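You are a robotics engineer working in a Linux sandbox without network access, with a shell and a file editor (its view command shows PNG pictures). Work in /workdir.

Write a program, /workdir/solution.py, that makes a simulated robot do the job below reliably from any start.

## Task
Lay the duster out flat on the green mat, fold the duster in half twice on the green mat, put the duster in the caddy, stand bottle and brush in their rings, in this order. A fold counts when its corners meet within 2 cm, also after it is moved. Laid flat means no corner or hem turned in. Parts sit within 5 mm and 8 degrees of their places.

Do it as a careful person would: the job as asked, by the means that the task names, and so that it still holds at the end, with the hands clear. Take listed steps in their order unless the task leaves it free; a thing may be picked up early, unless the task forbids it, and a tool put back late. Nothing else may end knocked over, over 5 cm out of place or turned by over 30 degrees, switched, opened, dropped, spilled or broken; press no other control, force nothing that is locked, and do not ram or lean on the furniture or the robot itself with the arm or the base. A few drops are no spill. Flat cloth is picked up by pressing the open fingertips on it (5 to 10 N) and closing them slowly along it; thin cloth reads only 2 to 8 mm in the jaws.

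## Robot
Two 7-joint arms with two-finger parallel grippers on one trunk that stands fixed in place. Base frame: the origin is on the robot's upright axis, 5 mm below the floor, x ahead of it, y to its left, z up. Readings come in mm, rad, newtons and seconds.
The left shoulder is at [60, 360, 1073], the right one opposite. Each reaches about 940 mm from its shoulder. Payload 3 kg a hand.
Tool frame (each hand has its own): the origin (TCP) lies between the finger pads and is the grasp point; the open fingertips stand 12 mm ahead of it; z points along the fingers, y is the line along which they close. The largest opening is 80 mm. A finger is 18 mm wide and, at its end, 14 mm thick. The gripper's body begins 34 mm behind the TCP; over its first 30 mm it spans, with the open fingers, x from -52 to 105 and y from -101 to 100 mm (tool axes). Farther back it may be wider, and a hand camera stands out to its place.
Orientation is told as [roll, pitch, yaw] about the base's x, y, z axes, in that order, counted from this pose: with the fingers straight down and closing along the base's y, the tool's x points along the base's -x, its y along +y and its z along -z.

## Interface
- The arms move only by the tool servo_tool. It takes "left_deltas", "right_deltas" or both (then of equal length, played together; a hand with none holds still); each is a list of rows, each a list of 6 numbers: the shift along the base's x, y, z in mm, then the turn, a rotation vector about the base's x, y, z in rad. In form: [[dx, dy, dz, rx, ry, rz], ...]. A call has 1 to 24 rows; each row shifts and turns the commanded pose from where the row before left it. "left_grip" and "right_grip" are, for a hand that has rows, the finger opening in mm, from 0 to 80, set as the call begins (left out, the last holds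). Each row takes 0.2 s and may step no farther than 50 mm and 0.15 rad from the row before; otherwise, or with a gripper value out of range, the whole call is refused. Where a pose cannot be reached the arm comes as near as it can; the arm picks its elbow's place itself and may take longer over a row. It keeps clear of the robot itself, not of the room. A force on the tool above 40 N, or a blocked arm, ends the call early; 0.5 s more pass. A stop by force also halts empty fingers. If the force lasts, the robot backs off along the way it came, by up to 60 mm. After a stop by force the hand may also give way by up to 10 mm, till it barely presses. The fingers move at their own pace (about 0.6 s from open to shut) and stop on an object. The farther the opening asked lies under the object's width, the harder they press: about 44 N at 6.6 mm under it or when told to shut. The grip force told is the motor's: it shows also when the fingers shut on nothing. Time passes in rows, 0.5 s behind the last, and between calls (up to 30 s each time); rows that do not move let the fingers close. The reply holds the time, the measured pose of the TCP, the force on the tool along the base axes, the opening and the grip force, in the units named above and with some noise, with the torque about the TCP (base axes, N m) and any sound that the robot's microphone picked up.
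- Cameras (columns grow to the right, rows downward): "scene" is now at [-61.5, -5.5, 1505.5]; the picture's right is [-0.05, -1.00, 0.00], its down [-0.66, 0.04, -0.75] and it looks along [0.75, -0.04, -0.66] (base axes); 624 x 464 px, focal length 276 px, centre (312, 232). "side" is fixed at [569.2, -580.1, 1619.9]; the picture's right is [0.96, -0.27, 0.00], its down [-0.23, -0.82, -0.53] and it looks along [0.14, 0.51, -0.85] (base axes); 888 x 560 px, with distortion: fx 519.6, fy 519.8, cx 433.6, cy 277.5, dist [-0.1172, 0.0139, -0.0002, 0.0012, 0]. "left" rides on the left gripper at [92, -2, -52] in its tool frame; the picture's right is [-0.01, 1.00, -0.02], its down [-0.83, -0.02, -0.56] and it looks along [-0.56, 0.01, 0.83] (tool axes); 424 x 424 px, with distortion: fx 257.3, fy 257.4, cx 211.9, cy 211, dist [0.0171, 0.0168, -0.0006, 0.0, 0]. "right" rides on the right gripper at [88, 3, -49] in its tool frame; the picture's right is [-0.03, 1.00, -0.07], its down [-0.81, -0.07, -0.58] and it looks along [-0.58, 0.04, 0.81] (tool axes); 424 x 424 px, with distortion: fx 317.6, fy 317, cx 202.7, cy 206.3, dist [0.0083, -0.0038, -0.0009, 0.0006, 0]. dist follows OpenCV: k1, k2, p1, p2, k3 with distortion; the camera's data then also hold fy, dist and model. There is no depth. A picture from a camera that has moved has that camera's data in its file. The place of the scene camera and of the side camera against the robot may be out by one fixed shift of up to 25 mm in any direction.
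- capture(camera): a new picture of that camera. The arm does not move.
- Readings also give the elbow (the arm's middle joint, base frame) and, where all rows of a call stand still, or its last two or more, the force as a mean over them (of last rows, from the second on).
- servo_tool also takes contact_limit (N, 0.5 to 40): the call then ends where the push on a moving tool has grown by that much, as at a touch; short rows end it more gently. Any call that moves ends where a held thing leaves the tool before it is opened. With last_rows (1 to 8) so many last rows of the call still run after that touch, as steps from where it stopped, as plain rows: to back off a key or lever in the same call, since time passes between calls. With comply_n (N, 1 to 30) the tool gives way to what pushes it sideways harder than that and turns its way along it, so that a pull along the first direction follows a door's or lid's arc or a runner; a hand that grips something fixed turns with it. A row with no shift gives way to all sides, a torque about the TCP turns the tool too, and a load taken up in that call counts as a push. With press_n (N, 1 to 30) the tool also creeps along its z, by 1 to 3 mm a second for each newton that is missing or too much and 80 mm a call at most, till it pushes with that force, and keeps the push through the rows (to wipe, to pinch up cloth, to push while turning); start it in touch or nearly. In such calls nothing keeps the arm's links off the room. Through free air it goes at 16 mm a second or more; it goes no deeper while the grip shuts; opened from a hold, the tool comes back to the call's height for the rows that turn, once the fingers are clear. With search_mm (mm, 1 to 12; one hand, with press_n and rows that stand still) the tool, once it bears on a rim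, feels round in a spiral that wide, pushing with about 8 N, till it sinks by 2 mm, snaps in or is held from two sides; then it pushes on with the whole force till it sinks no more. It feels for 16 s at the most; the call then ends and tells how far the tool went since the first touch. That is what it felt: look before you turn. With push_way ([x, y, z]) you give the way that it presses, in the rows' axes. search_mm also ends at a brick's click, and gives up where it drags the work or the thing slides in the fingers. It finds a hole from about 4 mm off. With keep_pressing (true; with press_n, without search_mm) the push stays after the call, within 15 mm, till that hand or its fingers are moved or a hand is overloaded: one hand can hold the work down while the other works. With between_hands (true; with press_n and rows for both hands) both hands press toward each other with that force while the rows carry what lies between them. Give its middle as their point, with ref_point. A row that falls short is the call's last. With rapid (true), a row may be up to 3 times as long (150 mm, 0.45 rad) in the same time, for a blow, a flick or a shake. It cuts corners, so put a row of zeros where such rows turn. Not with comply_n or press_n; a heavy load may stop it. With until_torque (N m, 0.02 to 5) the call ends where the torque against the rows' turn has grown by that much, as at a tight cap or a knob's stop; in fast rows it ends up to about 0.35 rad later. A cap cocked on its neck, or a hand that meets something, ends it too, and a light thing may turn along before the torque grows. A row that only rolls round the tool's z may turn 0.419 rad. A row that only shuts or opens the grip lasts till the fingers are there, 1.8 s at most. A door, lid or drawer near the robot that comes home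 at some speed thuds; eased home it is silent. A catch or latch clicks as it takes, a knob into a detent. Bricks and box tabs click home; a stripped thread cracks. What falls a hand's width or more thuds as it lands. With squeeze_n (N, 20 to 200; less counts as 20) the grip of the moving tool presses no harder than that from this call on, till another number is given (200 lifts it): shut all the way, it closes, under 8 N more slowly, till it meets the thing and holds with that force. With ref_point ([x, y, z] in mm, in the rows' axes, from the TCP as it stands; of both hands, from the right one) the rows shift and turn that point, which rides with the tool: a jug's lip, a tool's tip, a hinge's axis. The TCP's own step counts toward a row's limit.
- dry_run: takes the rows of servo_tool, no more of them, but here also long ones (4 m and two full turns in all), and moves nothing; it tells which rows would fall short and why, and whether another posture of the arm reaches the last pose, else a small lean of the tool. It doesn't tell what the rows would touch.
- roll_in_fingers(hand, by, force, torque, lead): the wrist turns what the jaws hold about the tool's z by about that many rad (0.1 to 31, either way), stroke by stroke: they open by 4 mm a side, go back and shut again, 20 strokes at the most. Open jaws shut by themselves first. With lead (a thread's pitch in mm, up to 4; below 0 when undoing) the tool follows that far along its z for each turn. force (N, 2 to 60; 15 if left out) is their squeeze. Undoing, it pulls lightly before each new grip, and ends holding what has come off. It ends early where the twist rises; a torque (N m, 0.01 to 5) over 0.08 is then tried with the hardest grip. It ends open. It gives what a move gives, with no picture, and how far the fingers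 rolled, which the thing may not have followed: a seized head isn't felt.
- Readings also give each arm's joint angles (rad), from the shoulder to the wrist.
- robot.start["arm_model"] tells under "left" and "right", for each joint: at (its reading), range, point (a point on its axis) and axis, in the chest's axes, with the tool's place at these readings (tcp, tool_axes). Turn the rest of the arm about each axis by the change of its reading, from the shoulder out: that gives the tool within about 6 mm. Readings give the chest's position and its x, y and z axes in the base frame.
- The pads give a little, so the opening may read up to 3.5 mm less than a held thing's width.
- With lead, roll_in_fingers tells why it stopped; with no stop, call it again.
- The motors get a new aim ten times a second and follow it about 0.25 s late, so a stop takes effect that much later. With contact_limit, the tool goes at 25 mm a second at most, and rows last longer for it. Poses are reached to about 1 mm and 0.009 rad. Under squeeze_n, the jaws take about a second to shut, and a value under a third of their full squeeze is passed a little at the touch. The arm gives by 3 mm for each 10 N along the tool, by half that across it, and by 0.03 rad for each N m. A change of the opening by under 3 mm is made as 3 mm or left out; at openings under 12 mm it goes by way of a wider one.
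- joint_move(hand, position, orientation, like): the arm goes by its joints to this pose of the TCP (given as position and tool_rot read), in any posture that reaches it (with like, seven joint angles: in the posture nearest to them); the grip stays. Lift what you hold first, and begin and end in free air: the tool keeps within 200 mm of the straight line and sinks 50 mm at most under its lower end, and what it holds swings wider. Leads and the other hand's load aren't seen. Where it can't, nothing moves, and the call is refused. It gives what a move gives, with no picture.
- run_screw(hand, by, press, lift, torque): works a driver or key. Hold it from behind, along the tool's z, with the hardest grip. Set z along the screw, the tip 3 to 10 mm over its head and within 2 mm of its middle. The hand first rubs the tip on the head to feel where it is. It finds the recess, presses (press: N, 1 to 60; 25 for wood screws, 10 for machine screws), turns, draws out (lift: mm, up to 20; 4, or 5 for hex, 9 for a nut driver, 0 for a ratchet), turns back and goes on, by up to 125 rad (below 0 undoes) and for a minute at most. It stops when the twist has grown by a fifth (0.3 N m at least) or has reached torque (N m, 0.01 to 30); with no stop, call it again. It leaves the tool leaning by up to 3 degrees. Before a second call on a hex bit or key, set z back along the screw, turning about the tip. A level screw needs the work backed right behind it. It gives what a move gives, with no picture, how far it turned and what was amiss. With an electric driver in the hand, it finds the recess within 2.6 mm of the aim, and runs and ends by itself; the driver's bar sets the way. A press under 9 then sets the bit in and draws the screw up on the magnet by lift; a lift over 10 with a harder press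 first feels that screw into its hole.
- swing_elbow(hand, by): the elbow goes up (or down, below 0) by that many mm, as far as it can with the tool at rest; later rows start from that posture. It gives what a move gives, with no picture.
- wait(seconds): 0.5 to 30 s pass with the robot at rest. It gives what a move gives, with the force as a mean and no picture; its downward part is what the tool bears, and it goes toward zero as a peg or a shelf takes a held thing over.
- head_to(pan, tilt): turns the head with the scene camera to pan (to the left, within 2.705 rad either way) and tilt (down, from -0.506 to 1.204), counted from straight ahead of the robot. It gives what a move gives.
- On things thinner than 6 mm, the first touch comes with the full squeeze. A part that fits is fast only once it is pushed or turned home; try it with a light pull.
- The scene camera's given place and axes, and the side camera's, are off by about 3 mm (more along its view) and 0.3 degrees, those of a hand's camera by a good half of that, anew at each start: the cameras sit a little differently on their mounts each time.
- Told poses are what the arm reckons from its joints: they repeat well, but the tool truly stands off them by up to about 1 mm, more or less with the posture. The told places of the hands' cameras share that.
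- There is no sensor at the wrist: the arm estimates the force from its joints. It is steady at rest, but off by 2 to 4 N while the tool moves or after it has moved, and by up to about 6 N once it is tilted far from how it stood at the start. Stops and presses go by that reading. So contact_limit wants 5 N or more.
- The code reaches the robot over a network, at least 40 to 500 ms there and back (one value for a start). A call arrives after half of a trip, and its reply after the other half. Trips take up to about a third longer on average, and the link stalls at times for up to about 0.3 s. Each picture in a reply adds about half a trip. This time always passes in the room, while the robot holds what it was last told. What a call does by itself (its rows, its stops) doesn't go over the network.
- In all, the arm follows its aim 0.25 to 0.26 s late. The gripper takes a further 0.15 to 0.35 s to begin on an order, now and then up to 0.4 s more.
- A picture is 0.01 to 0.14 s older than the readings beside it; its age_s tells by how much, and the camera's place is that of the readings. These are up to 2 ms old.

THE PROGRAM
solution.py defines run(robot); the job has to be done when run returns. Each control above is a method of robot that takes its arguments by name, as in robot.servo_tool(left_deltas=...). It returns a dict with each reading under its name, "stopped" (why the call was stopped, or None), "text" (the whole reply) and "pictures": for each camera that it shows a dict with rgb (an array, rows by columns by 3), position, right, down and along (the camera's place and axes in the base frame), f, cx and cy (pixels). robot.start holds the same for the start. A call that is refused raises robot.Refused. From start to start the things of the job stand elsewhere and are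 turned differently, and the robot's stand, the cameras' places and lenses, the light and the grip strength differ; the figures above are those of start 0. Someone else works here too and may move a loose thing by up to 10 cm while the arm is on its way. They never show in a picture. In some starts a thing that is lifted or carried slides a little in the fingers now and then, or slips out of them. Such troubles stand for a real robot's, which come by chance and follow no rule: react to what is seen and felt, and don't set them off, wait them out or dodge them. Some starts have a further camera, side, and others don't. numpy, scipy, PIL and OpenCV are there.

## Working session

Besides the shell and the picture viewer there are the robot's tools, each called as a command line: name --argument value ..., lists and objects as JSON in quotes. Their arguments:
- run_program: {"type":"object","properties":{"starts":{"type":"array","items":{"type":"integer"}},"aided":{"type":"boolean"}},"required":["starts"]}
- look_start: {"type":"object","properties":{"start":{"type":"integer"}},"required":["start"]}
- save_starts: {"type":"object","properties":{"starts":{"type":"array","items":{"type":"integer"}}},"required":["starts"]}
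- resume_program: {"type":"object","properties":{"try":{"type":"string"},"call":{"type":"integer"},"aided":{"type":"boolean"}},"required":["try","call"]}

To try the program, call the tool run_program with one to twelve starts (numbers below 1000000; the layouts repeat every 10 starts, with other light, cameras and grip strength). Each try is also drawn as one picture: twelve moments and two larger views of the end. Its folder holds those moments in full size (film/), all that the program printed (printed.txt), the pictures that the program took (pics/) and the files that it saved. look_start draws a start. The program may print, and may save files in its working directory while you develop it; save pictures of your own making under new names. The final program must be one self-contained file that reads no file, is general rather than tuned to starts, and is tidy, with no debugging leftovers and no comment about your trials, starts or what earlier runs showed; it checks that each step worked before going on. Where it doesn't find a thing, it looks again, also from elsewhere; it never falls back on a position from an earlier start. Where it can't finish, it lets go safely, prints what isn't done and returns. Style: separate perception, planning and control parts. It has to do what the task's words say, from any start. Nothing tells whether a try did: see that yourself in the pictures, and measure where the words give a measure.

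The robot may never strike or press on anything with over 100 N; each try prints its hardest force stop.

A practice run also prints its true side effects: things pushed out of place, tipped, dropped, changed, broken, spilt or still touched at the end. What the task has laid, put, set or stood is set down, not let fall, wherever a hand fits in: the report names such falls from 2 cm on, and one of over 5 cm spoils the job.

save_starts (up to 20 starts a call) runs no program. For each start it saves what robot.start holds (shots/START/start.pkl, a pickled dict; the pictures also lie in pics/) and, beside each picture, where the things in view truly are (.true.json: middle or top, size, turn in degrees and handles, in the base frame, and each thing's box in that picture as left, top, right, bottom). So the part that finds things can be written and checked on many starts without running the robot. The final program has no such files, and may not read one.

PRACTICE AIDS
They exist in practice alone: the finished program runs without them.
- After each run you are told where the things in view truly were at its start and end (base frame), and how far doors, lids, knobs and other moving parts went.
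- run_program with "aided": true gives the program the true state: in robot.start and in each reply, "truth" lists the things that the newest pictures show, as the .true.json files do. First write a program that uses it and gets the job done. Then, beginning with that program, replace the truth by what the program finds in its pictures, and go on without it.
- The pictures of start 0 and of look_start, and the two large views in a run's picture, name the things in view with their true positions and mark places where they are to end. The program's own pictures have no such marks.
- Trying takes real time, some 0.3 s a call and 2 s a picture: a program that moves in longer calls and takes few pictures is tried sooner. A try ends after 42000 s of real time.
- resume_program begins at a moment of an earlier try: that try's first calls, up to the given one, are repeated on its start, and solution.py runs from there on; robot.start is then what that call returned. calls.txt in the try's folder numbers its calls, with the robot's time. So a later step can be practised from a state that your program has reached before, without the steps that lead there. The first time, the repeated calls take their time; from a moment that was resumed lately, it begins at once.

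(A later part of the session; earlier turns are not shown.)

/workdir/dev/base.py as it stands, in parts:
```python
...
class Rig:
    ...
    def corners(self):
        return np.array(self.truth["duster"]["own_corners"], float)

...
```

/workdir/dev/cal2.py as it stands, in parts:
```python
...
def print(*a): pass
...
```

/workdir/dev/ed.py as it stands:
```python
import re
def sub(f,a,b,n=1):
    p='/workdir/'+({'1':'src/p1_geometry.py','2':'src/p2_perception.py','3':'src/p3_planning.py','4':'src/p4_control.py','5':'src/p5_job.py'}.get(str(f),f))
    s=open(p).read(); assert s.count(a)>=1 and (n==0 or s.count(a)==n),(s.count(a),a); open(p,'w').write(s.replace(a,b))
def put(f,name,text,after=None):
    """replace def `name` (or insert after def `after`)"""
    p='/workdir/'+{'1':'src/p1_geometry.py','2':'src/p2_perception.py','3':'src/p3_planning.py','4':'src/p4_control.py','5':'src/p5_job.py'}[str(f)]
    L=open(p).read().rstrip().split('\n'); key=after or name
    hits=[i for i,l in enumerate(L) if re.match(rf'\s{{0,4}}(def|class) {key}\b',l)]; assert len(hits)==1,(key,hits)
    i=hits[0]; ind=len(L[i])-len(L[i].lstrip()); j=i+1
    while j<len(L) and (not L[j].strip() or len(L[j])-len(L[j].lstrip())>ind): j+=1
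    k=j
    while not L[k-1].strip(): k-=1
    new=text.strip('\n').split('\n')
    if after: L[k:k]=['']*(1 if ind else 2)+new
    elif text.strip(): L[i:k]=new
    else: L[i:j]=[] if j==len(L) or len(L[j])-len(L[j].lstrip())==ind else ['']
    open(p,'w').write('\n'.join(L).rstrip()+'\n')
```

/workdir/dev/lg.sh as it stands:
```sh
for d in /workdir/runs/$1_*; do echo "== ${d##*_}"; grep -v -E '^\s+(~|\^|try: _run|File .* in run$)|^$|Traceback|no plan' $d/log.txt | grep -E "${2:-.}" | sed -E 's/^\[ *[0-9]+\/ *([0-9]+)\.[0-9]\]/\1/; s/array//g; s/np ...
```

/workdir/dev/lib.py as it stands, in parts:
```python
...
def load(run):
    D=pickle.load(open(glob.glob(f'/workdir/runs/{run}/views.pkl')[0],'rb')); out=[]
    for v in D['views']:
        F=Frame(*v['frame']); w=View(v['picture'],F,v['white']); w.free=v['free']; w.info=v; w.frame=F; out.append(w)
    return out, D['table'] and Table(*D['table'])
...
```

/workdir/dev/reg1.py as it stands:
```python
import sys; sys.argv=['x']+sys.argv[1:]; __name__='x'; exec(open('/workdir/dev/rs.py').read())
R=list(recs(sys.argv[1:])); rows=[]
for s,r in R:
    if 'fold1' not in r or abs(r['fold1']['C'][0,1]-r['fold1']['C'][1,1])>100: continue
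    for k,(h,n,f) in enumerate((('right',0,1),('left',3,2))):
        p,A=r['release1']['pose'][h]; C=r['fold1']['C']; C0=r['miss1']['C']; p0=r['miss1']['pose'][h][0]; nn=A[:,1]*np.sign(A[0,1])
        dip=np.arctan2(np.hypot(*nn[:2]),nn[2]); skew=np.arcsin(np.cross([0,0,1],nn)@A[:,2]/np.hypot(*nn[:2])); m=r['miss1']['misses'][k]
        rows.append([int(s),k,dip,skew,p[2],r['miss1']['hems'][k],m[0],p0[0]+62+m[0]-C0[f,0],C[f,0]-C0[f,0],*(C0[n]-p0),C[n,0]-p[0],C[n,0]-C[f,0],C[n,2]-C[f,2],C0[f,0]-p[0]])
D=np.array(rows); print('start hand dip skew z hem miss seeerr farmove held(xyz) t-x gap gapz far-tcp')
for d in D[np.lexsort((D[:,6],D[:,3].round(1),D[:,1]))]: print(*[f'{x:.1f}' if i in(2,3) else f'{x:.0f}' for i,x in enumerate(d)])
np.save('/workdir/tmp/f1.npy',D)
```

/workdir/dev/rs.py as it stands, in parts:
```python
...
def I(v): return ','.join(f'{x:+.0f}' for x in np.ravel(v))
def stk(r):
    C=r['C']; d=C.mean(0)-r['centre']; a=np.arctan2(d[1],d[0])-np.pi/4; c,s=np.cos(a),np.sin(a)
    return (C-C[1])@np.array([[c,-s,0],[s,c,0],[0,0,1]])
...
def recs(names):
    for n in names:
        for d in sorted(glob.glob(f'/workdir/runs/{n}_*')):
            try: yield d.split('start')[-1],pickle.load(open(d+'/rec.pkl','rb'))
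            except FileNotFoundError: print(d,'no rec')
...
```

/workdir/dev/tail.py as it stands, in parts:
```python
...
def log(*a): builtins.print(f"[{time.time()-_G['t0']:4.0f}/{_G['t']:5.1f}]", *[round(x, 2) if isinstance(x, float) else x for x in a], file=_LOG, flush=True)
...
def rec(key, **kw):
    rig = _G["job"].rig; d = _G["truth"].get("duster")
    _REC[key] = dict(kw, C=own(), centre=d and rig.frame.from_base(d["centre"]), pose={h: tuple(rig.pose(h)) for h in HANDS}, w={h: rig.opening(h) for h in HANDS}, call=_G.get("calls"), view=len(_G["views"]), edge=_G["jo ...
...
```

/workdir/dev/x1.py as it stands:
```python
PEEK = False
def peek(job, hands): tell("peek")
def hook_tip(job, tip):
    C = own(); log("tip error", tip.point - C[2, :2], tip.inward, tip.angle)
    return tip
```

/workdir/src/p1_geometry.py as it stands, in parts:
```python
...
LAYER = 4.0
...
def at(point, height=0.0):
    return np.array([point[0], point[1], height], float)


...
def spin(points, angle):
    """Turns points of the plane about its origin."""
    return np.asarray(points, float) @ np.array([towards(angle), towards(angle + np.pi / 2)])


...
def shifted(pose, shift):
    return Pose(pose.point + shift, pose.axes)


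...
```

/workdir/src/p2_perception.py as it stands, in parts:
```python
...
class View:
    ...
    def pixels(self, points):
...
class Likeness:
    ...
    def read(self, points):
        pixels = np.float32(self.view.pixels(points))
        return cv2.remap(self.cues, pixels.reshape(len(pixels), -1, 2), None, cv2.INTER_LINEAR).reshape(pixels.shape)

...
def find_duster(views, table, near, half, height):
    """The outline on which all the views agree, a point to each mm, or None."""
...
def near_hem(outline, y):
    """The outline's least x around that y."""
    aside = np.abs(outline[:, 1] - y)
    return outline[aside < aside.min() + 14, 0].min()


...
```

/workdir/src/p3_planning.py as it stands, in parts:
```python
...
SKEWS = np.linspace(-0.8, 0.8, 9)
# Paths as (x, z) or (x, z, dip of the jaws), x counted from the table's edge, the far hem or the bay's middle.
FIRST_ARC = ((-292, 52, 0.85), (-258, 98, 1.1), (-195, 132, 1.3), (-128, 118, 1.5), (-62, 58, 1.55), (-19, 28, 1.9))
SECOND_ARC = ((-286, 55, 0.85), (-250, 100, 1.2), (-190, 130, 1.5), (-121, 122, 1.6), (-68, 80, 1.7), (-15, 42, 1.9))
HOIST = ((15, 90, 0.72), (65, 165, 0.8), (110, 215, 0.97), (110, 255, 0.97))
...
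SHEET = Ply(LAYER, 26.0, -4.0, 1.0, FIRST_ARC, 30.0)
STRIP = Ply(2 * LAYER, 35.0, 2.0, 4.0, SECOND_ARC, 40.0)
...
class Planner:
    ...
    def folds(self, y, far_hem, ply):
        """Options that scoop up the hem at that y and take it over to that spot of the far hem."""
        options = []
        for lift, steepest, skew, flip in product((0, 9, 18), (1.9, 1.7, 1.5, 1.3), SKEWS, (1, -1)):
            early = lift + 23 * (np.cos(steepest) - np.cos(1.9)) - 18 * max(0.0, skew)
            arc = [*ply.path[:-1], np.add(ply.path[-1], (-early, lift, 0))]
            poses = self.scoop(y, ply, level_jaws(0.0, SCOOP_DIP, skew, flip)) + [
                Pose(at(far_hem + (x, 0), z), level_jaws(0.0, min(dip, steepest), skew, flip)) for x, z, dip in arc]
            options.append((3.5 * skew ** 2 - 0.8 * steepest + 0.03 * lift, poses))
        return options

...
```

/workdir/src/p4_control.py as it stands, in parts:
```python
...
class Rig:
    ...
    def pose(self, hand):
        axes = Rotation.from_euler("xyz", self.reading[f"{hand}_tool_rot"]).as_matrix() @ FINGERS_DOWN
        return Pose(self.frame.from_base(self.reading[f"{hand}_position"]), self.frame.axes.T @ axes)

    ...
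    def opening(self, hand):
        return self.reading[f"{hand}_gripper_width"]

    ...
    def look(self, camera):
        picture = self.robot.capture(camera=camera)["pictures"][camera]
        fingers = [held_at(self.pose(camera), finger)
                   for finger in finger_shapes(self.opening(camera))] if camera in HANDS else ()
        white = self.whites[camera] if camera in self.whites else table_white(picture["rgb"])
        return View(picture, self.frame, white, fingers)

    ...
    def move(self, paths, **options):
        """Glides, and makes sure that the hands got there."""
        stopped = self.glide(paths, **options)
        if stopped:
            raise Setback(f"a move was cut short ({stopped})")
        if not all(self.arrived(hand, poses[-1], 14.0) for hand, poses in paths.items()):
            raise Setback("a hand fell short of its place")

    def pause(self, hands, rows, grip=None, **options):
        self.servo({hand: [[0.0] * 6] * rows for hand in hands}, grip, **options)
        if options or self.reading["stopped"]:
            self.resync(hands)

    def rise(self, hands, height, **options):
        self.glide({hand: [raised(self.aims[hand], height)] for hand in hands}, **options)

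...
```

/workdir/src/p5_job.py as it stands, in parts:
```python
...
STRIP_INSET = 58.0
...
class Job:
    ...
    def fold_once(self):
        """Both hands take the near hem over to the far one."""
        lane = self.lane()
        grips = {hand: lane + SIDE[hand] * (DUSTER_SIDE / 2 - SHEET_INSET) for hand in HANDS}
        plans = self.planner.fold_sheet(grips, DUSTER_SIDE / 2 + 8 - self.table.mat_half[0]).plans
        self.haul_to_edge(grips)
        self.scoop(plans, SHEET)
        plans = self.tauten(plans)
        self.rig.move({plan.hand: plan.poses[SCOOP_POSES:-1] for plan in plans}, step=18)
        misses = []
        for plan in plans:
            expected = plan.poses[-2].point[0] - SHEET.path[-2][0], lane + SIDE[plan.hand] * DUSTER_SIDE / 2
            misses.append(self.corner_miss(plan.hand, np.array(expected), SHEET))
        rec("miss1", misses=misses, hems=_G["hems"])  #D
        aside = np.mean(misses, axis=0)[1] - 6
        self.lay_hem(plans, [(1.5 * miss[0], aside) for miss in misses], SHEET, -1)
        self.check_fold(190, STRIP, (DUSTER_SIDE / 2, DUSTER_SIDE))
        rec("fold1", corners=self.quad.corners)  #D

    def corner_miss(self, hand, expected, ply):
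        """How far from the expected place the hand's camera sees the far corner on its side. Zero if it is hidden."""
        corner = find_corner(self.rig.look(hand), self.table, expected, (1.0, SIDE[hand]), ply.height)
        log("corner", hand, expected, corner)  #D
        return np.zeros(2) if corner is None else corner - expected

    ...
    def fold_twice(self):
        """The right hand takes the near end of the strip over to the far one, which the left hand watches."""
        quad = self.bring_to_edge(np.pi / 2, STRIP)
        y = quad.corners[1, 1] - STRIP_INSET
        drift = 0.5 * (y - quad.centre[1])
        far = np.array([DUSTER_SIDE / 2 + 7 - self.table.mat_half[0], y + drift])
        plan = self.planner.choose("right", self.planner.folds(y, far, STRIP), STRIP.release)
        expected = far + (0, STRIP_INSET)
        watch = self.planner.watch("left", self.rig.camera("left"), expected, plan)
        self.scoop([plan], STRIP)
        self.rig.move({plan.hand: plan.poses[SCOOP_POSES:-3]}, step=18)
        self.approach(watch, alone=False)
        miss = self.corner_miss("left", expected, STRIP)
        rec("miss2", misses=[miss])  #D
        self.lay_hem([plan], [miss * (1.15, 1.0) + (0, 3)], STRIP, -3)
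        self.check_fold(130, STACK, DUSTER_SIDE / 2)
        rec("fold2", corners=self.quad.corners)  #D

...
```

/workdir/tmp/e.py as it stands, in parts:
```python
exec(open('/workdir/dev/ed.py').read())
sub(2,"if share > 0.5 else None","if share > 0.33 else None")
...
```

View /workdir/tmp/hv.png

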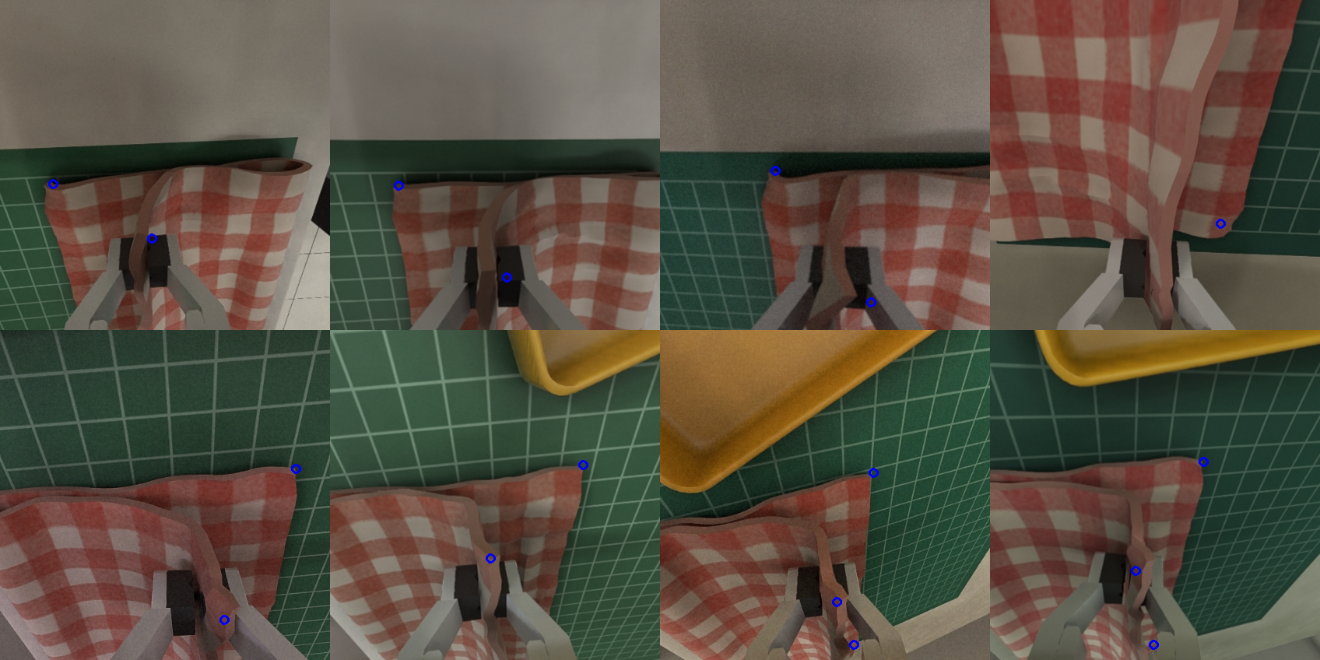

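```bash
cd /workdir && cat > dev/nc.py <<'EOF'
exec(open('/workdir/dev/lib.py').read())
rows=[]
for n in sys.argv[1:]:
  for d in sorted(glob.glob(f'/workdir/runs/{n}_*')):
    r=pickle.load(open(d+'/rec.pkl','rb'))
    if 'bay' not in r or abs(r['fold1']['C'][0,1]-r['fold1']['C'][1,1])>100: continue
    V,T=load(d.split('/')[-1]); E=r['edge2']; v=V[E['view']-1]
    o=find_duster([v],T,E['corners'].mean(0),280.,STRIP.height); 
    def loc(a,b):
        m=(o[:,0]>T.edge+a)&(o[:,0]<T.edge+b)&(o[:,1]>E['corners'].mean(0)[1]+40); return np.median(o[m,1])
    p=r['release2']['pose']['right'][0]; ps=r['scoop2']['pose']['right'][0]; C=r['fold2']['C']
    rows.append([E['corners'][1,1],loc(-10,10),loc(5,30),loc(30,60),loc(5,80),loc(40,120),E['corners'][:,1].mean()+80,E['C'][2,1],E['C'][3,1],C[2,1]-p[1]+ps[1],C[3,1]-p[1]+ps[1]])
D=np.array(rows); print(E['corners'])
for i,k in enumerate(['quad','-10..10','5..30','30..60','5..80','40..120','mid']):
    print(k,*[f"{nm} {np.mean(t-D[:,i]):.1f}±{np.std(t-D[:,i]):.1f}" for nm,t in (('c2',D[:,7]),('c3',D[:,8]),('avg',D[:,7:9].mean(1)),('e2',D[:,9]),('e3',D[:,10]),('eavg',D[:,9:].mean(1)))])
EOF
python dev/nc.py 042 044 047
```

```text
[[-240.93 -105.92]
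 [-231.64   48.62]
 [  86.66   45.79]
 [  66.05 -109.34]]
quad c2 -0.2±3.5 c3 1.2±4.0 avg 0.5±3.0 e2 -2.8±3.2 e3 -1.4±5.4 eavg -2.1±3.5
-10..10 c2 0.8±4.1 c3 2.2±3.2 avg 1.5±2.9 e2 -1.8±3.6 e3 -0.4±4.4 eavg -1.1±3.0
5..30 c2 0.3±3.5 c3 1.7±3.0 avg 1.0±2.4 e2 -2.3±3.3 e3 -0.9±4.7 eavg -1.6±3.0
30..60 c2 -0.6±4.0 c3 0.7±4.1 avg 0.0±3.4 e2 -3.3±3.4 e3 -1.9±5.3 eavg -2.6±3.5
5..80 c2 -0.4±3.9 c3 1.0±4.0 avg 0.3±3.3 e2 -3.0±3.3 e3 -1.6±5.2 eavg -2.3±3.4
40..120 c2 -0.6±4.4 c3 0.8±4.5 avg 0.1±3.9 e2 -3.2±3.5 e3 -1.8±5.4 eavg -2.5±3.7
mid c2 -3.4±4.3 c3 -2.1±4.5 avg -2.8±3.8 e2 -6.1±3.7 e3 -4.7±5.7 eavg -5.4±3.9
```

```bash
cd /workdir && python - <<'EOF'
exec(open('dev/ed.py').read())
sub(3,"(-62, 58, 1.55), (-19, 28, 1.9))","(-66, 58, 1.55), (-30, 30, 1.65))")
sub(3,"(-68, 80, 1.7), (-15, 42, 1.9))","(-68, 80, 1.65), (-20, 42, 1.65))")
sub(3,"""product((0, 9, 18), (1.9, 1.7, 1.5, 1.3), SKEWS, (1, -1)):
            early = lift + 23 * (np.cos(steepest) - np.cos(1.9)) - 18 * max(0.0, skew)
""","""product((0, 8, 16), (1.65, 1.5, 1.3), SKEWS, (1, -1)):
            lift = max(lift, 20 * (1.5 - steepest))
            early = 0.5 * lift + 14 * (1.65 - steepest) - 10 * max(0.0, skew)
""")
put(5,'lay_hem','''
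    def carry_hem(self, plans, shifts, stages):
        """Takes the hem along those stages of its arc, shifted."""
        self.rig.move({plan.hand: [shifted(pose, at(shift)) for pose in plan.poses[stages]]
                       for plan, shift in zip(plans, shifts)}, step=12)

    def lay_hem(self, plans, shifts, ply):
        """Takes the hem to the end of its arc, shifted, and lets it go."""
        rig, hands = self.rig, [plan.hand for plan in plans]
        self.carry_hem(plans, shifts, slice(-1, None))
        log("release", np.round(shifts).tolist(), [(rig.opening(p.hand), rig.pose(p.hand).point - p.poses[-1].point) for p in plans])  #D
        peek(self, ["left"]); rec(f"release{ply.height / LAYER:.0f}", hands=hands)  #D
        rig.pause(hands, 2, grip=ply.release)
        rig.rise(hands, 70, step=12)
''')
sub(5,"""        aside = np.mean(misses, axis=0)[1] - 6
        self.lay_hem(plans, [(1.5 * miss[0], aside) for miss in misses], SHEET, -1)""","""        aside = np.mean(misses, axis=0)[1] - 7
        self.lay_hem(plans, [(1.5 * miss[0], aside) for miss in misses], SHEET)""")
sub(5,"""        self.lay_hem([plan], [miss * (1.15, 1.0) + (0, 3)], STRIP, -3)
""","""        self.carry_hem([plan], [miss], slice(-3, -1))
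        miss += self.corner_miss("left", expected + miss, STRIP)
        rec("miss3", misses=[miss])  #D
        self.lay_hem([plan], [miss * (1.15, 1.0) + (0, 2)], STRIP)
""")
sub(5,'''rec("miss2", misses=[miss])''','''rec("miss2", misses=[miss.copy()])''')
EOF
cat > dev/x9.py <<'EOF'
PEEK = True
def peek(job, hands):
    if hands == ["left"]: job.rig.look("left")
def hook_task(job, left): return left == 2
EOF
sed -i 's/^\(rows.append.*\)$/\1/; s/loc(40,120),E/-near_hem(spin(o,np.pi\/2),T.edge+18),E/' dev/nc.py; python dev/nc.py 042 044 047 | grep "40..120"; python dev/build.py dev/x1.py dev/x9.py; cat dev/f1opts.py | head -20
```

```text
40..120 c2 -0.9±3.6 c3 0.4±2.8 avg -0.2±2.4 e2 -3.6±3.2 e3 -2.2±4.4 eavg -2.9±2.7
1914 lines
exec(open('/workdir/dev/lib.py').read())
for s in map(int,sys.argv[1:]):
    P,C,parts,F=world(s); lane=min(DUSTER_SIDE/2+16-210,rectangle(C,CADDY_HALF)[:,1].min()-DUSTER_SIDE/2-25)
    y=lane-(DUSTER_SIDE/2-35); o=P.folds(y,np.array([-12.5,y]),SHEET); R=P.rank('right',[(0,p) for _,p in o],30); G={}
    for p in R:
        a=jaws(p).split(); z=round(p.poses[-1].point[2]); n=p.poses[-1].axes[:,1]*np.sign(p.poses[-1].axes[0,1]); d=np.arctan2(np.hypot(*n[:2]),n[2])
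        if z<30 and abs(float(a[1][2:]))<.5: G.setdefault(a[2][3]+a[1][2:],[]).append(f"{d:.1f}:{p.score:.1f}")
    print(s,' '.join(f"{k}[{' '.join(sorted(v))}]" for k,v in sorted(G.items())),flush=True)
```

```bash
cd /workdir && python - <<'EOF'
exec(open('dev/ed.py').read())
put(2,'left_hem','''
def left_hem(outline, x):
    """The outline's greatest y around that x."""
    return -near_hem(spin(outline, np.pi / 2), x)
''',after='near_hem')
sub(5,"y = quad.corners[1, 1] - STRIP_INSET","y = left_hem(quad.outline, self.table.edge + 18) - STRIP_INSET")
EOF
python dev/build.py dev/x1.py dev/x9.py
```

```text
1919 lines
```

run_program --starts '[120,121,122,123,124,125,126,127,128,129]' --aided true

```text
start 120: the program ran to its end; ended at 394 s after 181 calls; force stops 0; side effects: none; picture: runs/049_start120/film.png
truly, at the start (base frame, mm): duster middle [757.0, -393.0, 763.0], its own corners [[747.0, -414.0, 747.0], [868.0, -434.0, 748.0], [732.0, -291.0, 749.0], [609.0, -460.0, 749.0]], 36% lying open; green mat top [772.0, -140.0, 745.0], turned -85.0 degrees; caddy top [666.0, 158.0, 749.0], turned -84.0 degrees; caddy middle [706.0, 162.0, 765.0], turned -84.0 degrees; shelf cleaner bottle middle [794.0, 369.0, 816.0], turned -98.0 degrees; round shelf brush middle [667.0, 312.0, 793.0], turned -75.0 degrees
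truly, at the end (base frame, mm): duster middle [660.0, 158.0, 764.0], its own corners [[582.0, 84.0, 765.0], [591.0, 74.0, 752.0], [595.0, 80.0, 774.0], [593.0, 81.0, 769.0]], 26% lying open; green mat top [772.0, -140.0, 745.0], turned -85.0 degrees; caddy top [666.0, 158.0, 749.0], turned -84.0 degrees; caddy middle [706.0, 162.0, 765.0], turned -84.0 degrees; shelf cleaner bottle middle [794.0, 369.0, 816.0], turned -98.0 degrees; round shelf brush middle [667.0, 312.0, 793.0], turned -75.0 degrees
truly, parts that move: ceiling light switch turns from -7 (shut) to 7 (open) degrees: 7 at the start, 7 to 7 on the way, 7 at the end; shelf light switch turns from -7 (shut) to 7 (open) degrees: 7 at the start, 7 to 7 on the way, 7 at the end

start 121: the program ran to its end; ended at 443 s after 199 calls; force stops 0; side effects: none; picture: runs/049_start121/film.png
truly, at the start (base frame, mm): duster middle [824.0, -272.0, 763.0], its own corners [[815.0, -294.0, 745.0], [937.0, -311.0, 745.0], [765.0, -173.0, 747.0], [689.0, -323.0, 748.0]], 32% lying open; green mat top [754.0, 8.0, 742.0], turned -80.0 degrees; caddy top [721.0, 304.0, 746.0], turned -60.0 degrees; caddy middle [755.0, 324.0, 762.0], turned -60.0 degrees; shelf cleaner bottle middle [732.0, 488.0, 813.0], turned -61.0 degrees; round shelf brush middle [619.0, 444.0, 790.0], turned -88.0 degrees
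truly, at the end (base frame, mm): duster middle [716.0, 306.0, 759.0], its own corners [[677.0, 212.0, 756.0], [684.0, 200.0, 749.0], [699.0, 208.0, 765.0], [692.0, 204.0, 761.0]], 24% lying open; green mat top [754.0, 8.0, 742.0], turned -80.0 degrees; caddy top [721.0, 304.0, 746.0], turned -60.0 degrees; caddy middle [755.0, 324.0, 762.0], turned -60.0 degrees; shelf cleaner bottle middle [732.0, 488.0, 813.0], turned -61.0 degrees; round shelf brush middle [619.0, 444.0, 790.0], turned -88.0 degrees; shelf light switch middle [741.0, -610.0, 1145.0], turned to 7.0 degrees (shut -7.0, open 7.0); ceiling light switch middle [768.0, -605.0, 1145.0], turned to 7.0 degrees (shut -7.0, open 7.0)
truly, parts that move: shelf light switch turns from -7 (shut) to 7 (open) degrees: 7 at the start, 7 to 7 on the way, 7 at the end; ceiling light switch turns from -7 (shut) to 7 (open) degrees: 7 at the start, 7 to 7 on the way, 7 at the end

start 122: the program ran to its end; ended at 409 s after 192 calls; force stops 0; side effects: none; picture: runs/049_start122/film.png
truly, at the start (base frame, mm): duster middle [795.0, -375.0, 764.0], its own corners [[777.0, -392.0, 747.0], [872.0, -480.0, 748.0], [825.0, -268.0, 749.0], [646.0, -339.0, 750.0]], 34% lying open; green mat top [766.0, -156.0, 745.0], turned -94.0 degrees; caddy top [714.0, 166.0, 749.0], turned -95.0 degrees; caddy middle [754.0, 163.0, 765.0], turned -95.0 degrees; shelf cleaner bottle middle [860.0, 313.0, 816.0], turned -81.0 degrees; round shelf brush middle [728.0, 339.0, 793.0], turned -88.0 degrees
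truly, at the end (base frame, mm): duster middle [711.0, 167.0, 763.0], its own corners [[623.0, 111.0, 761.0], [629.0, 100.0, 752.0], [634.0, 96.0, 769.0], [627.0, 99.0, 766.0]], 26% lying open; green mat top [766.0, -156.0, 745.0], turned -94.0 degrees; caddy top [714.0, 166.0, 749.0], turned -95.0 degrees; caddy middle [754.0, 163.0, 765.0], turned -95.0 degrees; shelf cleaner bottle middle [860.0, 313.0, 816.0], turned -81.0 degrees; round shelf brush middle [728.0, 339.0, 793.0], turned -88.0 degrees

start 123: the program ran to its end; ended at 336 s after 165 calls; force stops 0; side effects: none; picture: runs/049_start123/film.png
truly, at the start (base frame, mm): duster middle [597.0, -685.0, 766.0], its own corners [[579.0, -695.0, 751.0], [664.0, -781.0, 749.0], [639.0, -544.0, 752.0], [443.0, -654.0, 751.0]], 34% lying open; green mat top [666.0, -400.0, 747.0], turned -98.0 degrees; caddy top [678.0, -126.0, 751.0], turned -76.0 degrees; caddy middle [716.0, -116.0, 767.0], turned -76.0 degrees; shelf cleaner bottle middle [786.0, 93.0, 818.0], turned -71.0 degrees; round shelf brush middle [681.0, 102.0, 795.0], turned -79.0 degrees
truly, at the end (base frame, mm): duster middle [673.0, -131.0, 763.0], its own corners [[616.0, -219.0, 760.0], [620.0, -225.0, 754.0], [632.0, -218.0, 770.0], [615.0, -222.0, 767.0]], 25% lying open; green mat top [666.0, -400.0, 747.0], turned -98.0 degrees; caddy top [678.0, -126.0, 751.0], turned -76.0 degrees; caddy middle [716.0, -116.0, 767.0], turned -76.0 degrees; shelf cleaner bottle middle [786.0, 93.0, 818.0], turned -71.0 degrees; round shelf brush middle [681.0, 102.0, 795.0], turned -79.0 degrees

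start 124: the program ran to its end; ended at 368 s after 178 calls; force stops 0; side effects: none; picture: runs/049_start124/film.png
truly, at the start (base frame, mm): duster middle [687.0, -403.0, 756.0], its own corners [[671.0, -418.0, 742.0], [751.0, -511.0, 742.0], [724.0, -240.0, 744.0], [542.0, -360.0, 743.0]], 42% lying open; green mat top [748.0, -194.0, 739.0], turned -96.0 degrees; caddy top [718.0, 86.0, 743.0], turned -72.0 degrees; caddy middle [756.0, 99.0, 759.0], turned -72.0 degrees; shelf cleaner bottle middle [854.0, 301.0, 810.0], turned -112.0 degrees; round shelf brush middle [746.0, 310.0, 787.0], turned -135.0 degrees
truly, at the end (base frame, mm): duster middle [712.0, 91.0, 756.0], its own corners [[651.0, 7.0, 754.0], [658.0, 0.0, 746.0], [675.0, -6.0, 762.0], [663.0, -6.0, 759.0]], 26% lying open; green mat top [748.0, -194.0, 739.0], turned -96.0 degrees; caddy top [718.0, 86.0, 743.0], turned -72.0 degrees; caddy middle [756.0, 99.0, 759.0], turned -72.0 degrees; shelf cleaner bottle middle [854.0, 301.0, 810.0], turned -112.0 degrees; round shelf brush middle [746.0, 310.0, 787.0], turned -135.0 degrees

start 125: the program ran to its end; ended at 446 s after 185 calls; force stops 0; side effects: none; picture: runs/049_start125/film.png
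truly, at the start (base frame, mm): duster middle [831.0, -393.0, 756.0], its own corners [[811.0, -406.0, 739.0], [896.0, -488.0, 739.0], [844.0, -273.0, 741.0], [685.0, -360.0, 741.0]], 33% lying open; green mat top [770.0, -208.0, 736.0], turned -89.0 degrees; caddy top [757.0, 81.0, 740.0], turned -79.0 degrees; caddy middle [796.0, 88.0, 756.0], turned -79.0 degrees; shelf cleaner bottle middle [813.0, 277.0, 807.0], turned -110.0 degrees; round shelf brush middle [689.0, 265.0, 784.0], turned -75.0 degrees
truly, at the end (base frame, mm): duster middle [752.0, 79.0, 753.0], its own corners [[684.0, -6.0, 750.0], [689.0, -10.0, 743.0], [696.0, -2.0, 764.0], [691.0, -5.0, 759.0]], 25% lying open; green mat top [770.0, -208.0, 736.0], turned -89.0 degrees; caddy top [757.0, 81.0, 740.0], turned -79.0 degrees; caddy middle [796.0, 88.0, 756.0], turned -79.0 degrees; shelf cleaner bottle middle [813.0, 277.0, 807.0], turned -110.0 degrees; round shelf brush middle [689.0, 265.0, 784.0], turned -75.0 degrees

start 126: the program ran to its end; ended at 353 s after 163 calls; force stops 0; side effects: none; picture: runs/049_start126/film.png
truly, at the start (base frame, mm): duster middle [766.0, -407.0, 751.0], its own corners [[746.0, -419.0, 734.0], [843.0, -494.0, 734.0], [769.0, -278.0, 735.0], [605.0, -402.0, 736.0]], 34% lying open; green mat top [775.0, -153.0, 731.0], turned -90.0 degrees; caddy top [710.0, 172.0, 735.0], turned -90.0 degrees; caddy middle [750.0, 172.0, 751.0], turned -90.0 degrees; shelf cleaner bottle middle [845.0, 347.0, 802.0], turned -115.0 degrees; round shelf brush middle [703.0, 339.0, 779.0], turned -67.0 degrees
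truly, at the end (base frame, mm): duster middle [703.0, 187.0, 750.0], its own corners [[622.0, 135.0, 745.0], [625.0, 119.0, 738.0], [633.0, 113.0, 751.0], [627.0, 120.0, 749.0]], 24% lying open; green mat top [775.0, -153.0, 731.0], turned -90.0 degrees; caddy top [710.0, 172.0, 735.0], turned -90.0 degrees; caddy middle [750.0, 172.0, 751.0], turned -90.0 degrees; shelf cleaner bottle middle [845.0, 347.0, 802.0], turned -115.0 degrees; round shelf brush middle [703.0, 339.0, 779.0], turned -67.0 degrees; shelf light switch middle [650.0, -758.0, 1134.0], turned to 7.0 degrees (shut -7.0, open 7.0)
truly, parts that move: shelf light switch turns from -7 (shut) to 7 (open) degrees: 7 at the start, 7 to 7 on the way, 7 at the end; ceiling light switch turns from -7 (shut) to 7 (open) degrees: 7 at the start, 7 to 7 on the way, 7 at the end

start 127: the program ran to its end; ended at 507 s after 239 calls; force stops 0; side effects: none; picture: runs/049_start127/film.png
truly, at the start (base frame, mm): duster middle [817.0, -388.0, 759.0], its own corners [[807.0, -412.0, 742.0], [927.0, -447.0, 742.0], [790.0, -278.0, 744.0], [664.0, -430.0, 744.0]], 35% lying open; green mat top [762.0, -110.0, 740.0], turned -84.0 degrees; caddy top [655.0, 175.0, 743.0], turned -81.0 degrees; caddy middle [694.0, 181.0, 759.0], turned -81.0 degrees; shelf cleaner bottle middle [783.0, 353.0, 810.0], turned -99.0 degrees; round shelf brush middle [634.0, 378.0, 787.0], turned -112.0 degrees
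truly, at the end (base frame, mm): duster middle [655.0, 173.0, 756.0], its own corners [[589.0, 88.0, 753.0], [593.0, 81.0, 746.0], [614.0, 93.0, 764.0], [592.0, 93.0, 761.0]], 23% lying open; green mat top [762.0, -110.0, 740.0], turned -84.0 degrees; caddy top [655.0, 175.0, 743.0], turned -81.0 degrees; caddy middle [694.0, 181.0, 759.0], turned -81.0 degrees; shelf cleaner bottle middle [783.0, 353.0, 810.0], turned -99.0 degrees; round shelf brush middle [634.0, 378.0, 787.0], turned -112.0 degrees; shelf light switch middle [700.0, -725.0, 1142.0], turned to 7.0 degrees (shut -7.0, open 7.0)
truly, parts that move: shelf light switch turns from -7 (shut) to 7 (open) degrees: 7 at the start, 7 to 7 on the way, 7 at the end; ceiling light switch turns from -7 (shut) to 7 (open) degrees: 7 at the start, 7 to 7 on the way, 7 at the end

start 128: the program ran to its end; ended at 396 s after 173 calls; force stops 0; side effects: none; picture: runs/049_start128/film.png
truly, at the start (base frame, mm): duster middle [813.0, -329.0, 762.0], its own corners [[803.0, -354.0, 745.0], [920.0, -368.0, 745.0], [783.0, -220.0, 746.0], [662.0, -387.0, 747.0]], 35% lying open; green mat top [752.0, -72.0, 742.0], turned -85.0 degrees; caddy top [723.0, 235.0, 746.0], turned -83.0 degrees; caddy middle [763.0, 240.0, 762.0], turned -83.0 degrees; shelf cleaner bottle middle [771.0, 434.0, 813.0], turned -61.0 degrees; round shelf brush middle [642.0, 387.0, 790.0], turned -78.0 degrees
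truly, at the end (base frame, mm): duster middle [716.0, 246.0, 760.0], its own corners [[650.0, 164.0, 756.0], [643.0, 162.0, 749.0], [667.0, 165.0, 766.0], [653.0, 167.0, 764.0]], 24% lying open; green mat top [752.0, -72.0, 742.0], turned -85.0 degrees; caddy top [723.0, 235.0, 746.0], turned -83.0 degrees; caddy middle [763.0, 240.0, 762.0], turned -83.0 degrees; shelf cleaner bottle middle [771.0, 434.0, 813.0], turned -61.0 degrees; round shelf brush middle [642.0, 387.0, 790.0], turned -78.0 degrees

start 129: the program ran to its end; ended at 386 s after 171 calls; force stops 0; side effects: none; picture: runs/049_start129/film.png
truly, at the start (base frame, mm): duster middle [689.0, -484.0, 767.0], its own corners [[679.0, -503.0, 752.0], [801.0, -534.0, 752.0], [644.0, -389.0, 752.0], [541.0, -527.0, 754.0]], 34% lying open; green mat top [719.0, -251.0, 749.0], turned -100.0 degrees; caddy top [740.0, 66.0, 753.0], turned -107.0 degrees; caddy middle [778.0, 54.0, 769.0], turned -107.0 degrees; shelf cleaner bottle middle [866.0, 223.0, 820.0], turned -104.0 degrees; round shelf brush middle [769.0, 231.0, 797.0], turned -86.0 degrees
truly, at the end (base frame, mm): duster middle [739.0, 68.0, 767.0], its own corners [[637.0, 42.0, 772.0], [641.0, 24.0, 756.0], [649.0, 20.0, 773.0], [650.0, 12.0, 768.0]], 27% lying open; green mat top [719.0, -251.0, 749.0], turned -100.0 degrees; caddy top [740.0, 66.0, 753.0], turned -107.0 degrees; caddy middle [778.0, 54.0, 769.0], turned -107.0 degrees; shelf cleaner bottle middle [866.0, 223.0, 820.0], turned -104.0 degrees; round shelf brush middle [769.0, 231.0, 797.0], turned -86.0 degrees
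truly, parts that move: ceiling light switch turns from -7 (shut) to 7 (open) degrees: 7 at the start, 7 to 7 on the way, 7 at the end
```

```bash
cd /workdir && python dev/rs.py 049 | sed -n '13,40p'; python dev/reg1.py 049; sh dev/lg.sh 049 'STOP|SETBACK|FAIL|posture' 160 | grep -v ==; python - <<'EOF'
import sys; __name__='x'; exec(open('/workdir/dev/rs.py').read())
for s,r in recs(['049']):
    c=[r[k]['C'][1,:2] for k in ('miss2','miss3','release2','fold2')]
    print(s,'far',*[I(x-c[0]) for x in c[1:]],'seen',I(r['miss3']['misses'][0]-r['miss2']['misses'][0]),'| f1 right held',I(r['release1']['C'][0]-r['release1']['pose']['right'][0]),'far',I(r['release1']['C'][1,0]-r['miss1']['C'][1,0]))
EOF
```

```text
fold2
120 r z43 d1.6 s-0.2 w4.8 err-0 yaw-0.00 miss -4,-4 held +12,+57,+0 -3,+56,+15 t-x +26,+59 | +7,-5 -2,+4 +0,+2 =13/20
121 r z43 d1.7 s-0.2 w5.2 err-0 yaw-0.03 miss -3,-4 held +13,+60,-3 +8,+59,+1 t-x +25,+58 | +5,-8 -2,+5 -3,+4 =15/19
122 r z41 d1.6 s-0.2 w5.0 err-3 yaw-0.00 miss -6,+2 held +10,+57,+4 -0,+50,+15 t-x +26,+60 | +7,-6 +7,+4 +3,+1 =10/20
123 r z40 d1.6 s-0.2 w5.0 err-4 yaw-0.03 miss -4,+0 held +33,+49,-1 -9,+56,+13 t-x +44,+53 | +4,-2 +8,+2 -5,+4 =13/17
124 r z42 d1.6 s-0.2 w4.9 err-5 yaw-0.04 miss -1,-2 held +14,+57,+3 -13,+54,+17 t-x +31,+58 | +6,-6 +1,+10 -5,+10 =20/22
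125 r z41 d1.7 s-0.2 w5.2 err-2 yaw-0.02 miss +9,-2 held +14,+57,-2 -21,+49,+13 t-x +23,+62 | +5,+7 +0,+7 +1,+1 =9/21
126 r z41 d1.7 s-0.2 w5.3 err-0 yaw-0.04 miss -1,+1 held +17,+51,-10 +11,+57,+1 t-x +23,+53 | +12,-10 -3,+5 -3,+9 =24/26
127 r z41 d1.6 s-0.2 w5.0 err-3 yaw-0.04 miss -3,-14 held +27,+50,+3 +20,+53,-1 t-x +44,+46 | +8,-1 +8,-3 -9,+4 =18/20
128 r z42 d1.7 s-0.2 w5.4 err-3 yaw-0.03 miss -3,-7 held +18,+52,+5 +8,+59,+10 t-x +36,+52 | +5,-0 +5,+1 -3,+5 =9/18
129 r z42 d1.6 s-0.2 w5.2 err+4 yaw+0.01 miss -5,+9 held +10,+61,-2 +1,+46,+17 t-x +20,+64 | +10,-9 -10,+13 -2,+1 =30/30
mean [ 7.  -4.   1.2  4.9 -2.6  4.1] sd [2.4 4.8 5.4 4.4 3.2 3.2]
stow
120 l z44 d1.3 s-0.0 w9.2 edge +8,-3 -1,+7 -0,+6 =14/27 | bay +8,-10 -2,-7 -4,-6 =14/23 off -6,+1 -0.01
121 l z42 d1.3 s-0.0 w9.9 edge +7,-5 +0,+9 -5,+10 =19/26 | bay +0,-14 -9,+0 -17,+0 =22/24 off -3,+4 +0.00
122 l z43 d1.3 s+0.0 w9.4 edge +10,-4 +8,+8 +3,+8 =14/27 | bay +7,-10 +2,+1 -5,+3 =19/20 off -3,+1 -0.01
123 r z42 d1.3 s+0.2 w9.2 edge +6,-1 +7,+6 -8,+11 =18/26 | bay +2,-7 +4,-4 -13,-4 =17/21 off -6,-4 +0.01
124 l z42 d1.3 s+0.0 w9.1 edge +7,-3 +1,+13 -5,+16 =23/30 | bay +5,-9 -3,+7 -15,+11 =27/28 off -4,+7 -0.01
125 l z44 d1.3 s-0.0 w11.0 edge +8,+9 +5,+13 +3,+10 =14/30 | bay +4,-5 -3,-5 -8,-7 =13/24 off -5,-1 -0.04
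126 l z42 d1.3 s-0.0 w8.2 edge +12,-9 -2,+8 -6,+12 =28/29 | bay +4,-16 -2,-1 -8,+5 =25/25 off -7,+15 -0.10
127 l z43 d1.3 s+0.0 w9.4 edge +9,+1 +9,+1 -12,+6 =21/25 | bay +3,-8 -1,-12 -23,-8 =25/30 off -0,-2 -0.02
128 l z44 d1.3 s-0.0 w10.1 edge +6,+1 +5,+3 -7,+10 =16/25 | bay -7,-1 -11,-4 -24,+0 =24/30 off -6,+12 -0.05
129 l z44 d1.3 s-0.0 w9.6 edge +13,-4 -7,+20 -2,+10 =31/31 | bay +10,-15 -13,+8 -9,+1 =33/33 off -2,+2 -0.04
mean [  3.7  -9.5  -3.8  -1.6 -12.7  -0.3] sd [4.6 4.5 5.1 5.8 6.6 5.6]
change [ -3.3  -5.5  -4.9  -6.5 -10.1  -4.4] sd [4.1 2.7 4.5 2.9 4.7 4.2]
start hand dip skew z hem miss seeerr farmove held(xyz) t-x gap gapz far-tcp
121 0 1.6 -0.2 30 -25 -11 -5 0 -1 -20 19 29 -7 11 36
127 0 1.6 -0.2 29 -25 -10 -0 0 -2 -23 19 31 -1 8 32
129 0 1.6 -0.2 30 -24 -7 2 3 -6 -27 13 25 -7 27 29
120 0 1.6 -0.2 30 -24 -5 2 5 -5 -24 16 25 -6 27 26
122 0 1.6 -0.2 30 -26 -4 0 4 -6 -23 13 24 -7 28 27
124 0 1.6 -0.2 30 -26 -1 2 6 -5 -23 11 24 -8 25 25
128 0 1.6 -0.2 30 -27 -1 2 5 -3 -25 14 30 0 10 25
126 0 1.6 -0.2 30 -26 5 2 14 -4 -29 8 26 -8 8 20
125 0 1.6 0.2 30 -13 -19 -4 -1 3 -6 26 44 8 10 37
123 0 1.6 0.2 31 -26 -12 -4 0 0 -18 20 32 -2 10 34
125 1 1.5 -0.2 30 -23 -18 -5 -0 -6 25 21 46 5 11 41
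123 1 1.3 -0.2 38 -24 -3 0 0 -0 31 10 37 0 9 37
129 1 1.3 0.0 34 -23 -9 6 3 -1 21 20 46 11 7 32
120 1 1.5 0.0 29 -22 -8 3 0 2 27 16 31 2 11 29
126 1 1.5 -0.0 30 -23 -3 -3 -0 4 19 14 31 -2 7 33
122 1 1.5 0.0 30 -24 -2 3 -0 2 28 16 30 5 10 26
121 1 1.6 0.0 30 -22 -1 -1 -1 2 27 13 29 3 6 28
127 1 1.7 -0.0 29 -22 -1 -1 2 2 25 10 27 -2 7 27
124 1 1.3 0.0 33 -22 3 2 2 -0 30 8 32 1 10 29
128 1 1.6 0.0 30 -23 3 -2 6 2 31 6 27 -5 8 27
120 far +0,+0 +4,+1 +4,+2 seen +0,-0 | f1 right held +2,-23,+16 far +5
121 far +0,+0 +6,+2 +6,+2 seen +0,-0 | f1 right held +1,-21,+18 far +0
122 far +0,+0 +1,+1 +1,+2 seen +0,+0 | f1 right held +0,-24,+13 far +4
123 far +0,+0 +15,+0 +15,+0 seen +1,-0 | f1 right held +1,-18,+20 far +0
124 far +0,+0 +11,+0 +11,+1 seen -0,-1 | f1 right held +2,-24,+11 far +5
125 far +0,+0 +9,+1 +9,+1 seen +0,+0 | f1 right held +5,-6,+26 far +0
126 far +0,+0 +3,+0 +3,+1 seen -0,+0 | f1 right held +1,-28,+7 far +14
127 far +0,+0 +15,-2 +15,-2 seen -0,+0 | f1 right held +2,-23,+20 far +0
128 far +0,+0 +10,+0 +10,+0 seen +0,+0 | f1 right held +3,-25,+16 far +5
129 far +0,+0 +11,-0 +11,+1 seen -0,-0 | f1 right held +0,-28,+14 far +1
```

```bash
cd /workdir && cat > dev/hv2.py <<'EOF'
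exec(open('/workdir/dev/lib.py').read())
ims=[]
for run in sys.argv[1:]:
    V,T=load(run); R=pickle.load(open(f'/workdir/runs/{run}/rec.pkl','rb')); col=[]
    for key,k in (('miss1',2),('fold1',1)):
        r=R[key]; v=V[r['view']-k]; im=np.ascontiguousarray(np.uint8((v.picture['rgb']/v.white*190).clip(0,255))[...,::-1])
        for k in range(4): cv2.circle(im,tuple(int(x) for x in v.pixels(r['C'][k])),3,(255,0,0),1)
        col.append(im[100:380] if key=='miss1' else im[50:300])
    ims.append(np.vstack(col))
cv2.imwrite('/workdir/tmp/hv.png',np.hstack(ims))
EOF
python dev/hv2.py 049_start129 049_start122 049_start126 049_start127
```

```text
(no output)
```

View /workdir/tmp/hv.png

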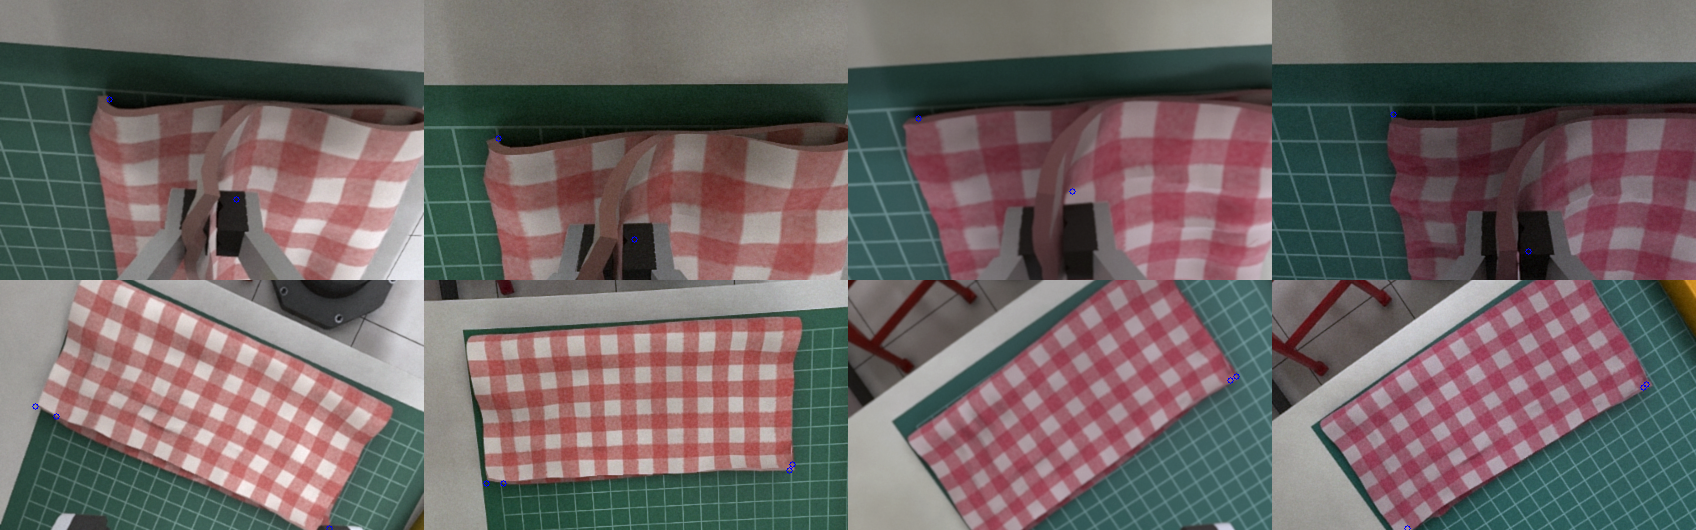

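```bash
cd /workdir && python - <<'EOF'
import sys; __name__='x'; exec(open('/workdir/dev/rs.py').read())
def T(r):
    h=r['hands'][0]; p,A=r['pose'][h]; L=(r['C'][[1,0,3,2]]-p)@A; L[:,:2]*=np.sign(A[2,1]); return ' '.join(I(l) for l in L)
for s,r in recs(['049']):
    if r['scoop4']['hands']==['left']:
        d=(stk(r['bay'])-stk(r['edge4']))[[0,3,2],:2]
        print(s,'over',I(r['edge4']['C'][1,0]-r['edge4']['edge']),'scoop',T(r['scoop4']),'| rel',T(r['release4']),'| d',I(d.sum(1)/2**.5),I((d[:,0]-d[:,1])/2**.5))
EOF
```

```text
120 over -27 scoop +6,-10,-15 +16,-1,-21 +4,-1,-27 +3,+3,-31 | rel +6,-9,-13 +17,+0,-21 +3,+0,-25 +0,+5,-31 | d -5,-11,-12 +5,+9,+6
121 over -27 scoop +5,-6,-18 +14,-2,-16 +3,-1,-24 -3,+2,-20 | rel +7,-6,-16 +16,-1,-15 +4,-1,-23 -2,+3,-20 | d -11,-12,-15 +2,-1,-2
122 over -22 scoop +4,-3,-13 +12,-1,-19 +3,-4,-30 -2,+0,-31 | rel +4,-3,-13 +14,-1,-18 +4,-4,-29 -1,+0,-31 | d -6,-9,-9 +3,+0,-3
124 over -21 scoop +12,-4,-15 +20,-2,-18 +5,-4,-28 -2,-2,-30 | rel +12,-5,-14 +23,-1,-16 +6,-3,-29 -1,+0,-30 | d -6,-7,-10 +2,+1,-3
125 over -25 scoop +7,-5,-4 +6,-2,-28 +2,+5,-29 -0,+10,-27 | rel +6,-5,-5 +7,-1,-27 +4,+4,-27 -1,+10,-25 | d -12,-18,-20 +7,+7,+4
126 over -18 scoop +12,-3,-5 +27,-1,-9 +7,-6,-18 -3,+1,-22 | rel +12,-3,-5 +31,+1,-4 +11,-6,-17 -1,+2,-20 | d -10,-6,-7 -1,+6,+3
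127 over -26 scoop -1,-4,-14 +2,-1,-17 +0,+7,-18 -18,+3,-13 | rel -1,-5,-14 +5,-1,-19 +3,+8,-17 -15,+2,-12 | d -10,-16,-18 +2,+2,+2
128 over -24 scoop +6,-4,-13 +10,-2,-15 +8,+2,-21 -5,+3,-15 | rel +6,-4,-13 +10,-2,-16 +7,+2,-20 -4,+3,-14 | d -10,-16,-19 -8,-7,-5
129 over -19 scoop +9,-4,-9 +23,-1,-18 -9,-2,-25 +3,+6,-25 | rel +8,-3,-11 +24,-0,-17 -6,-1,-25 +5,+5,-24 | d -10,-12,-11 +6,+4,+1
```

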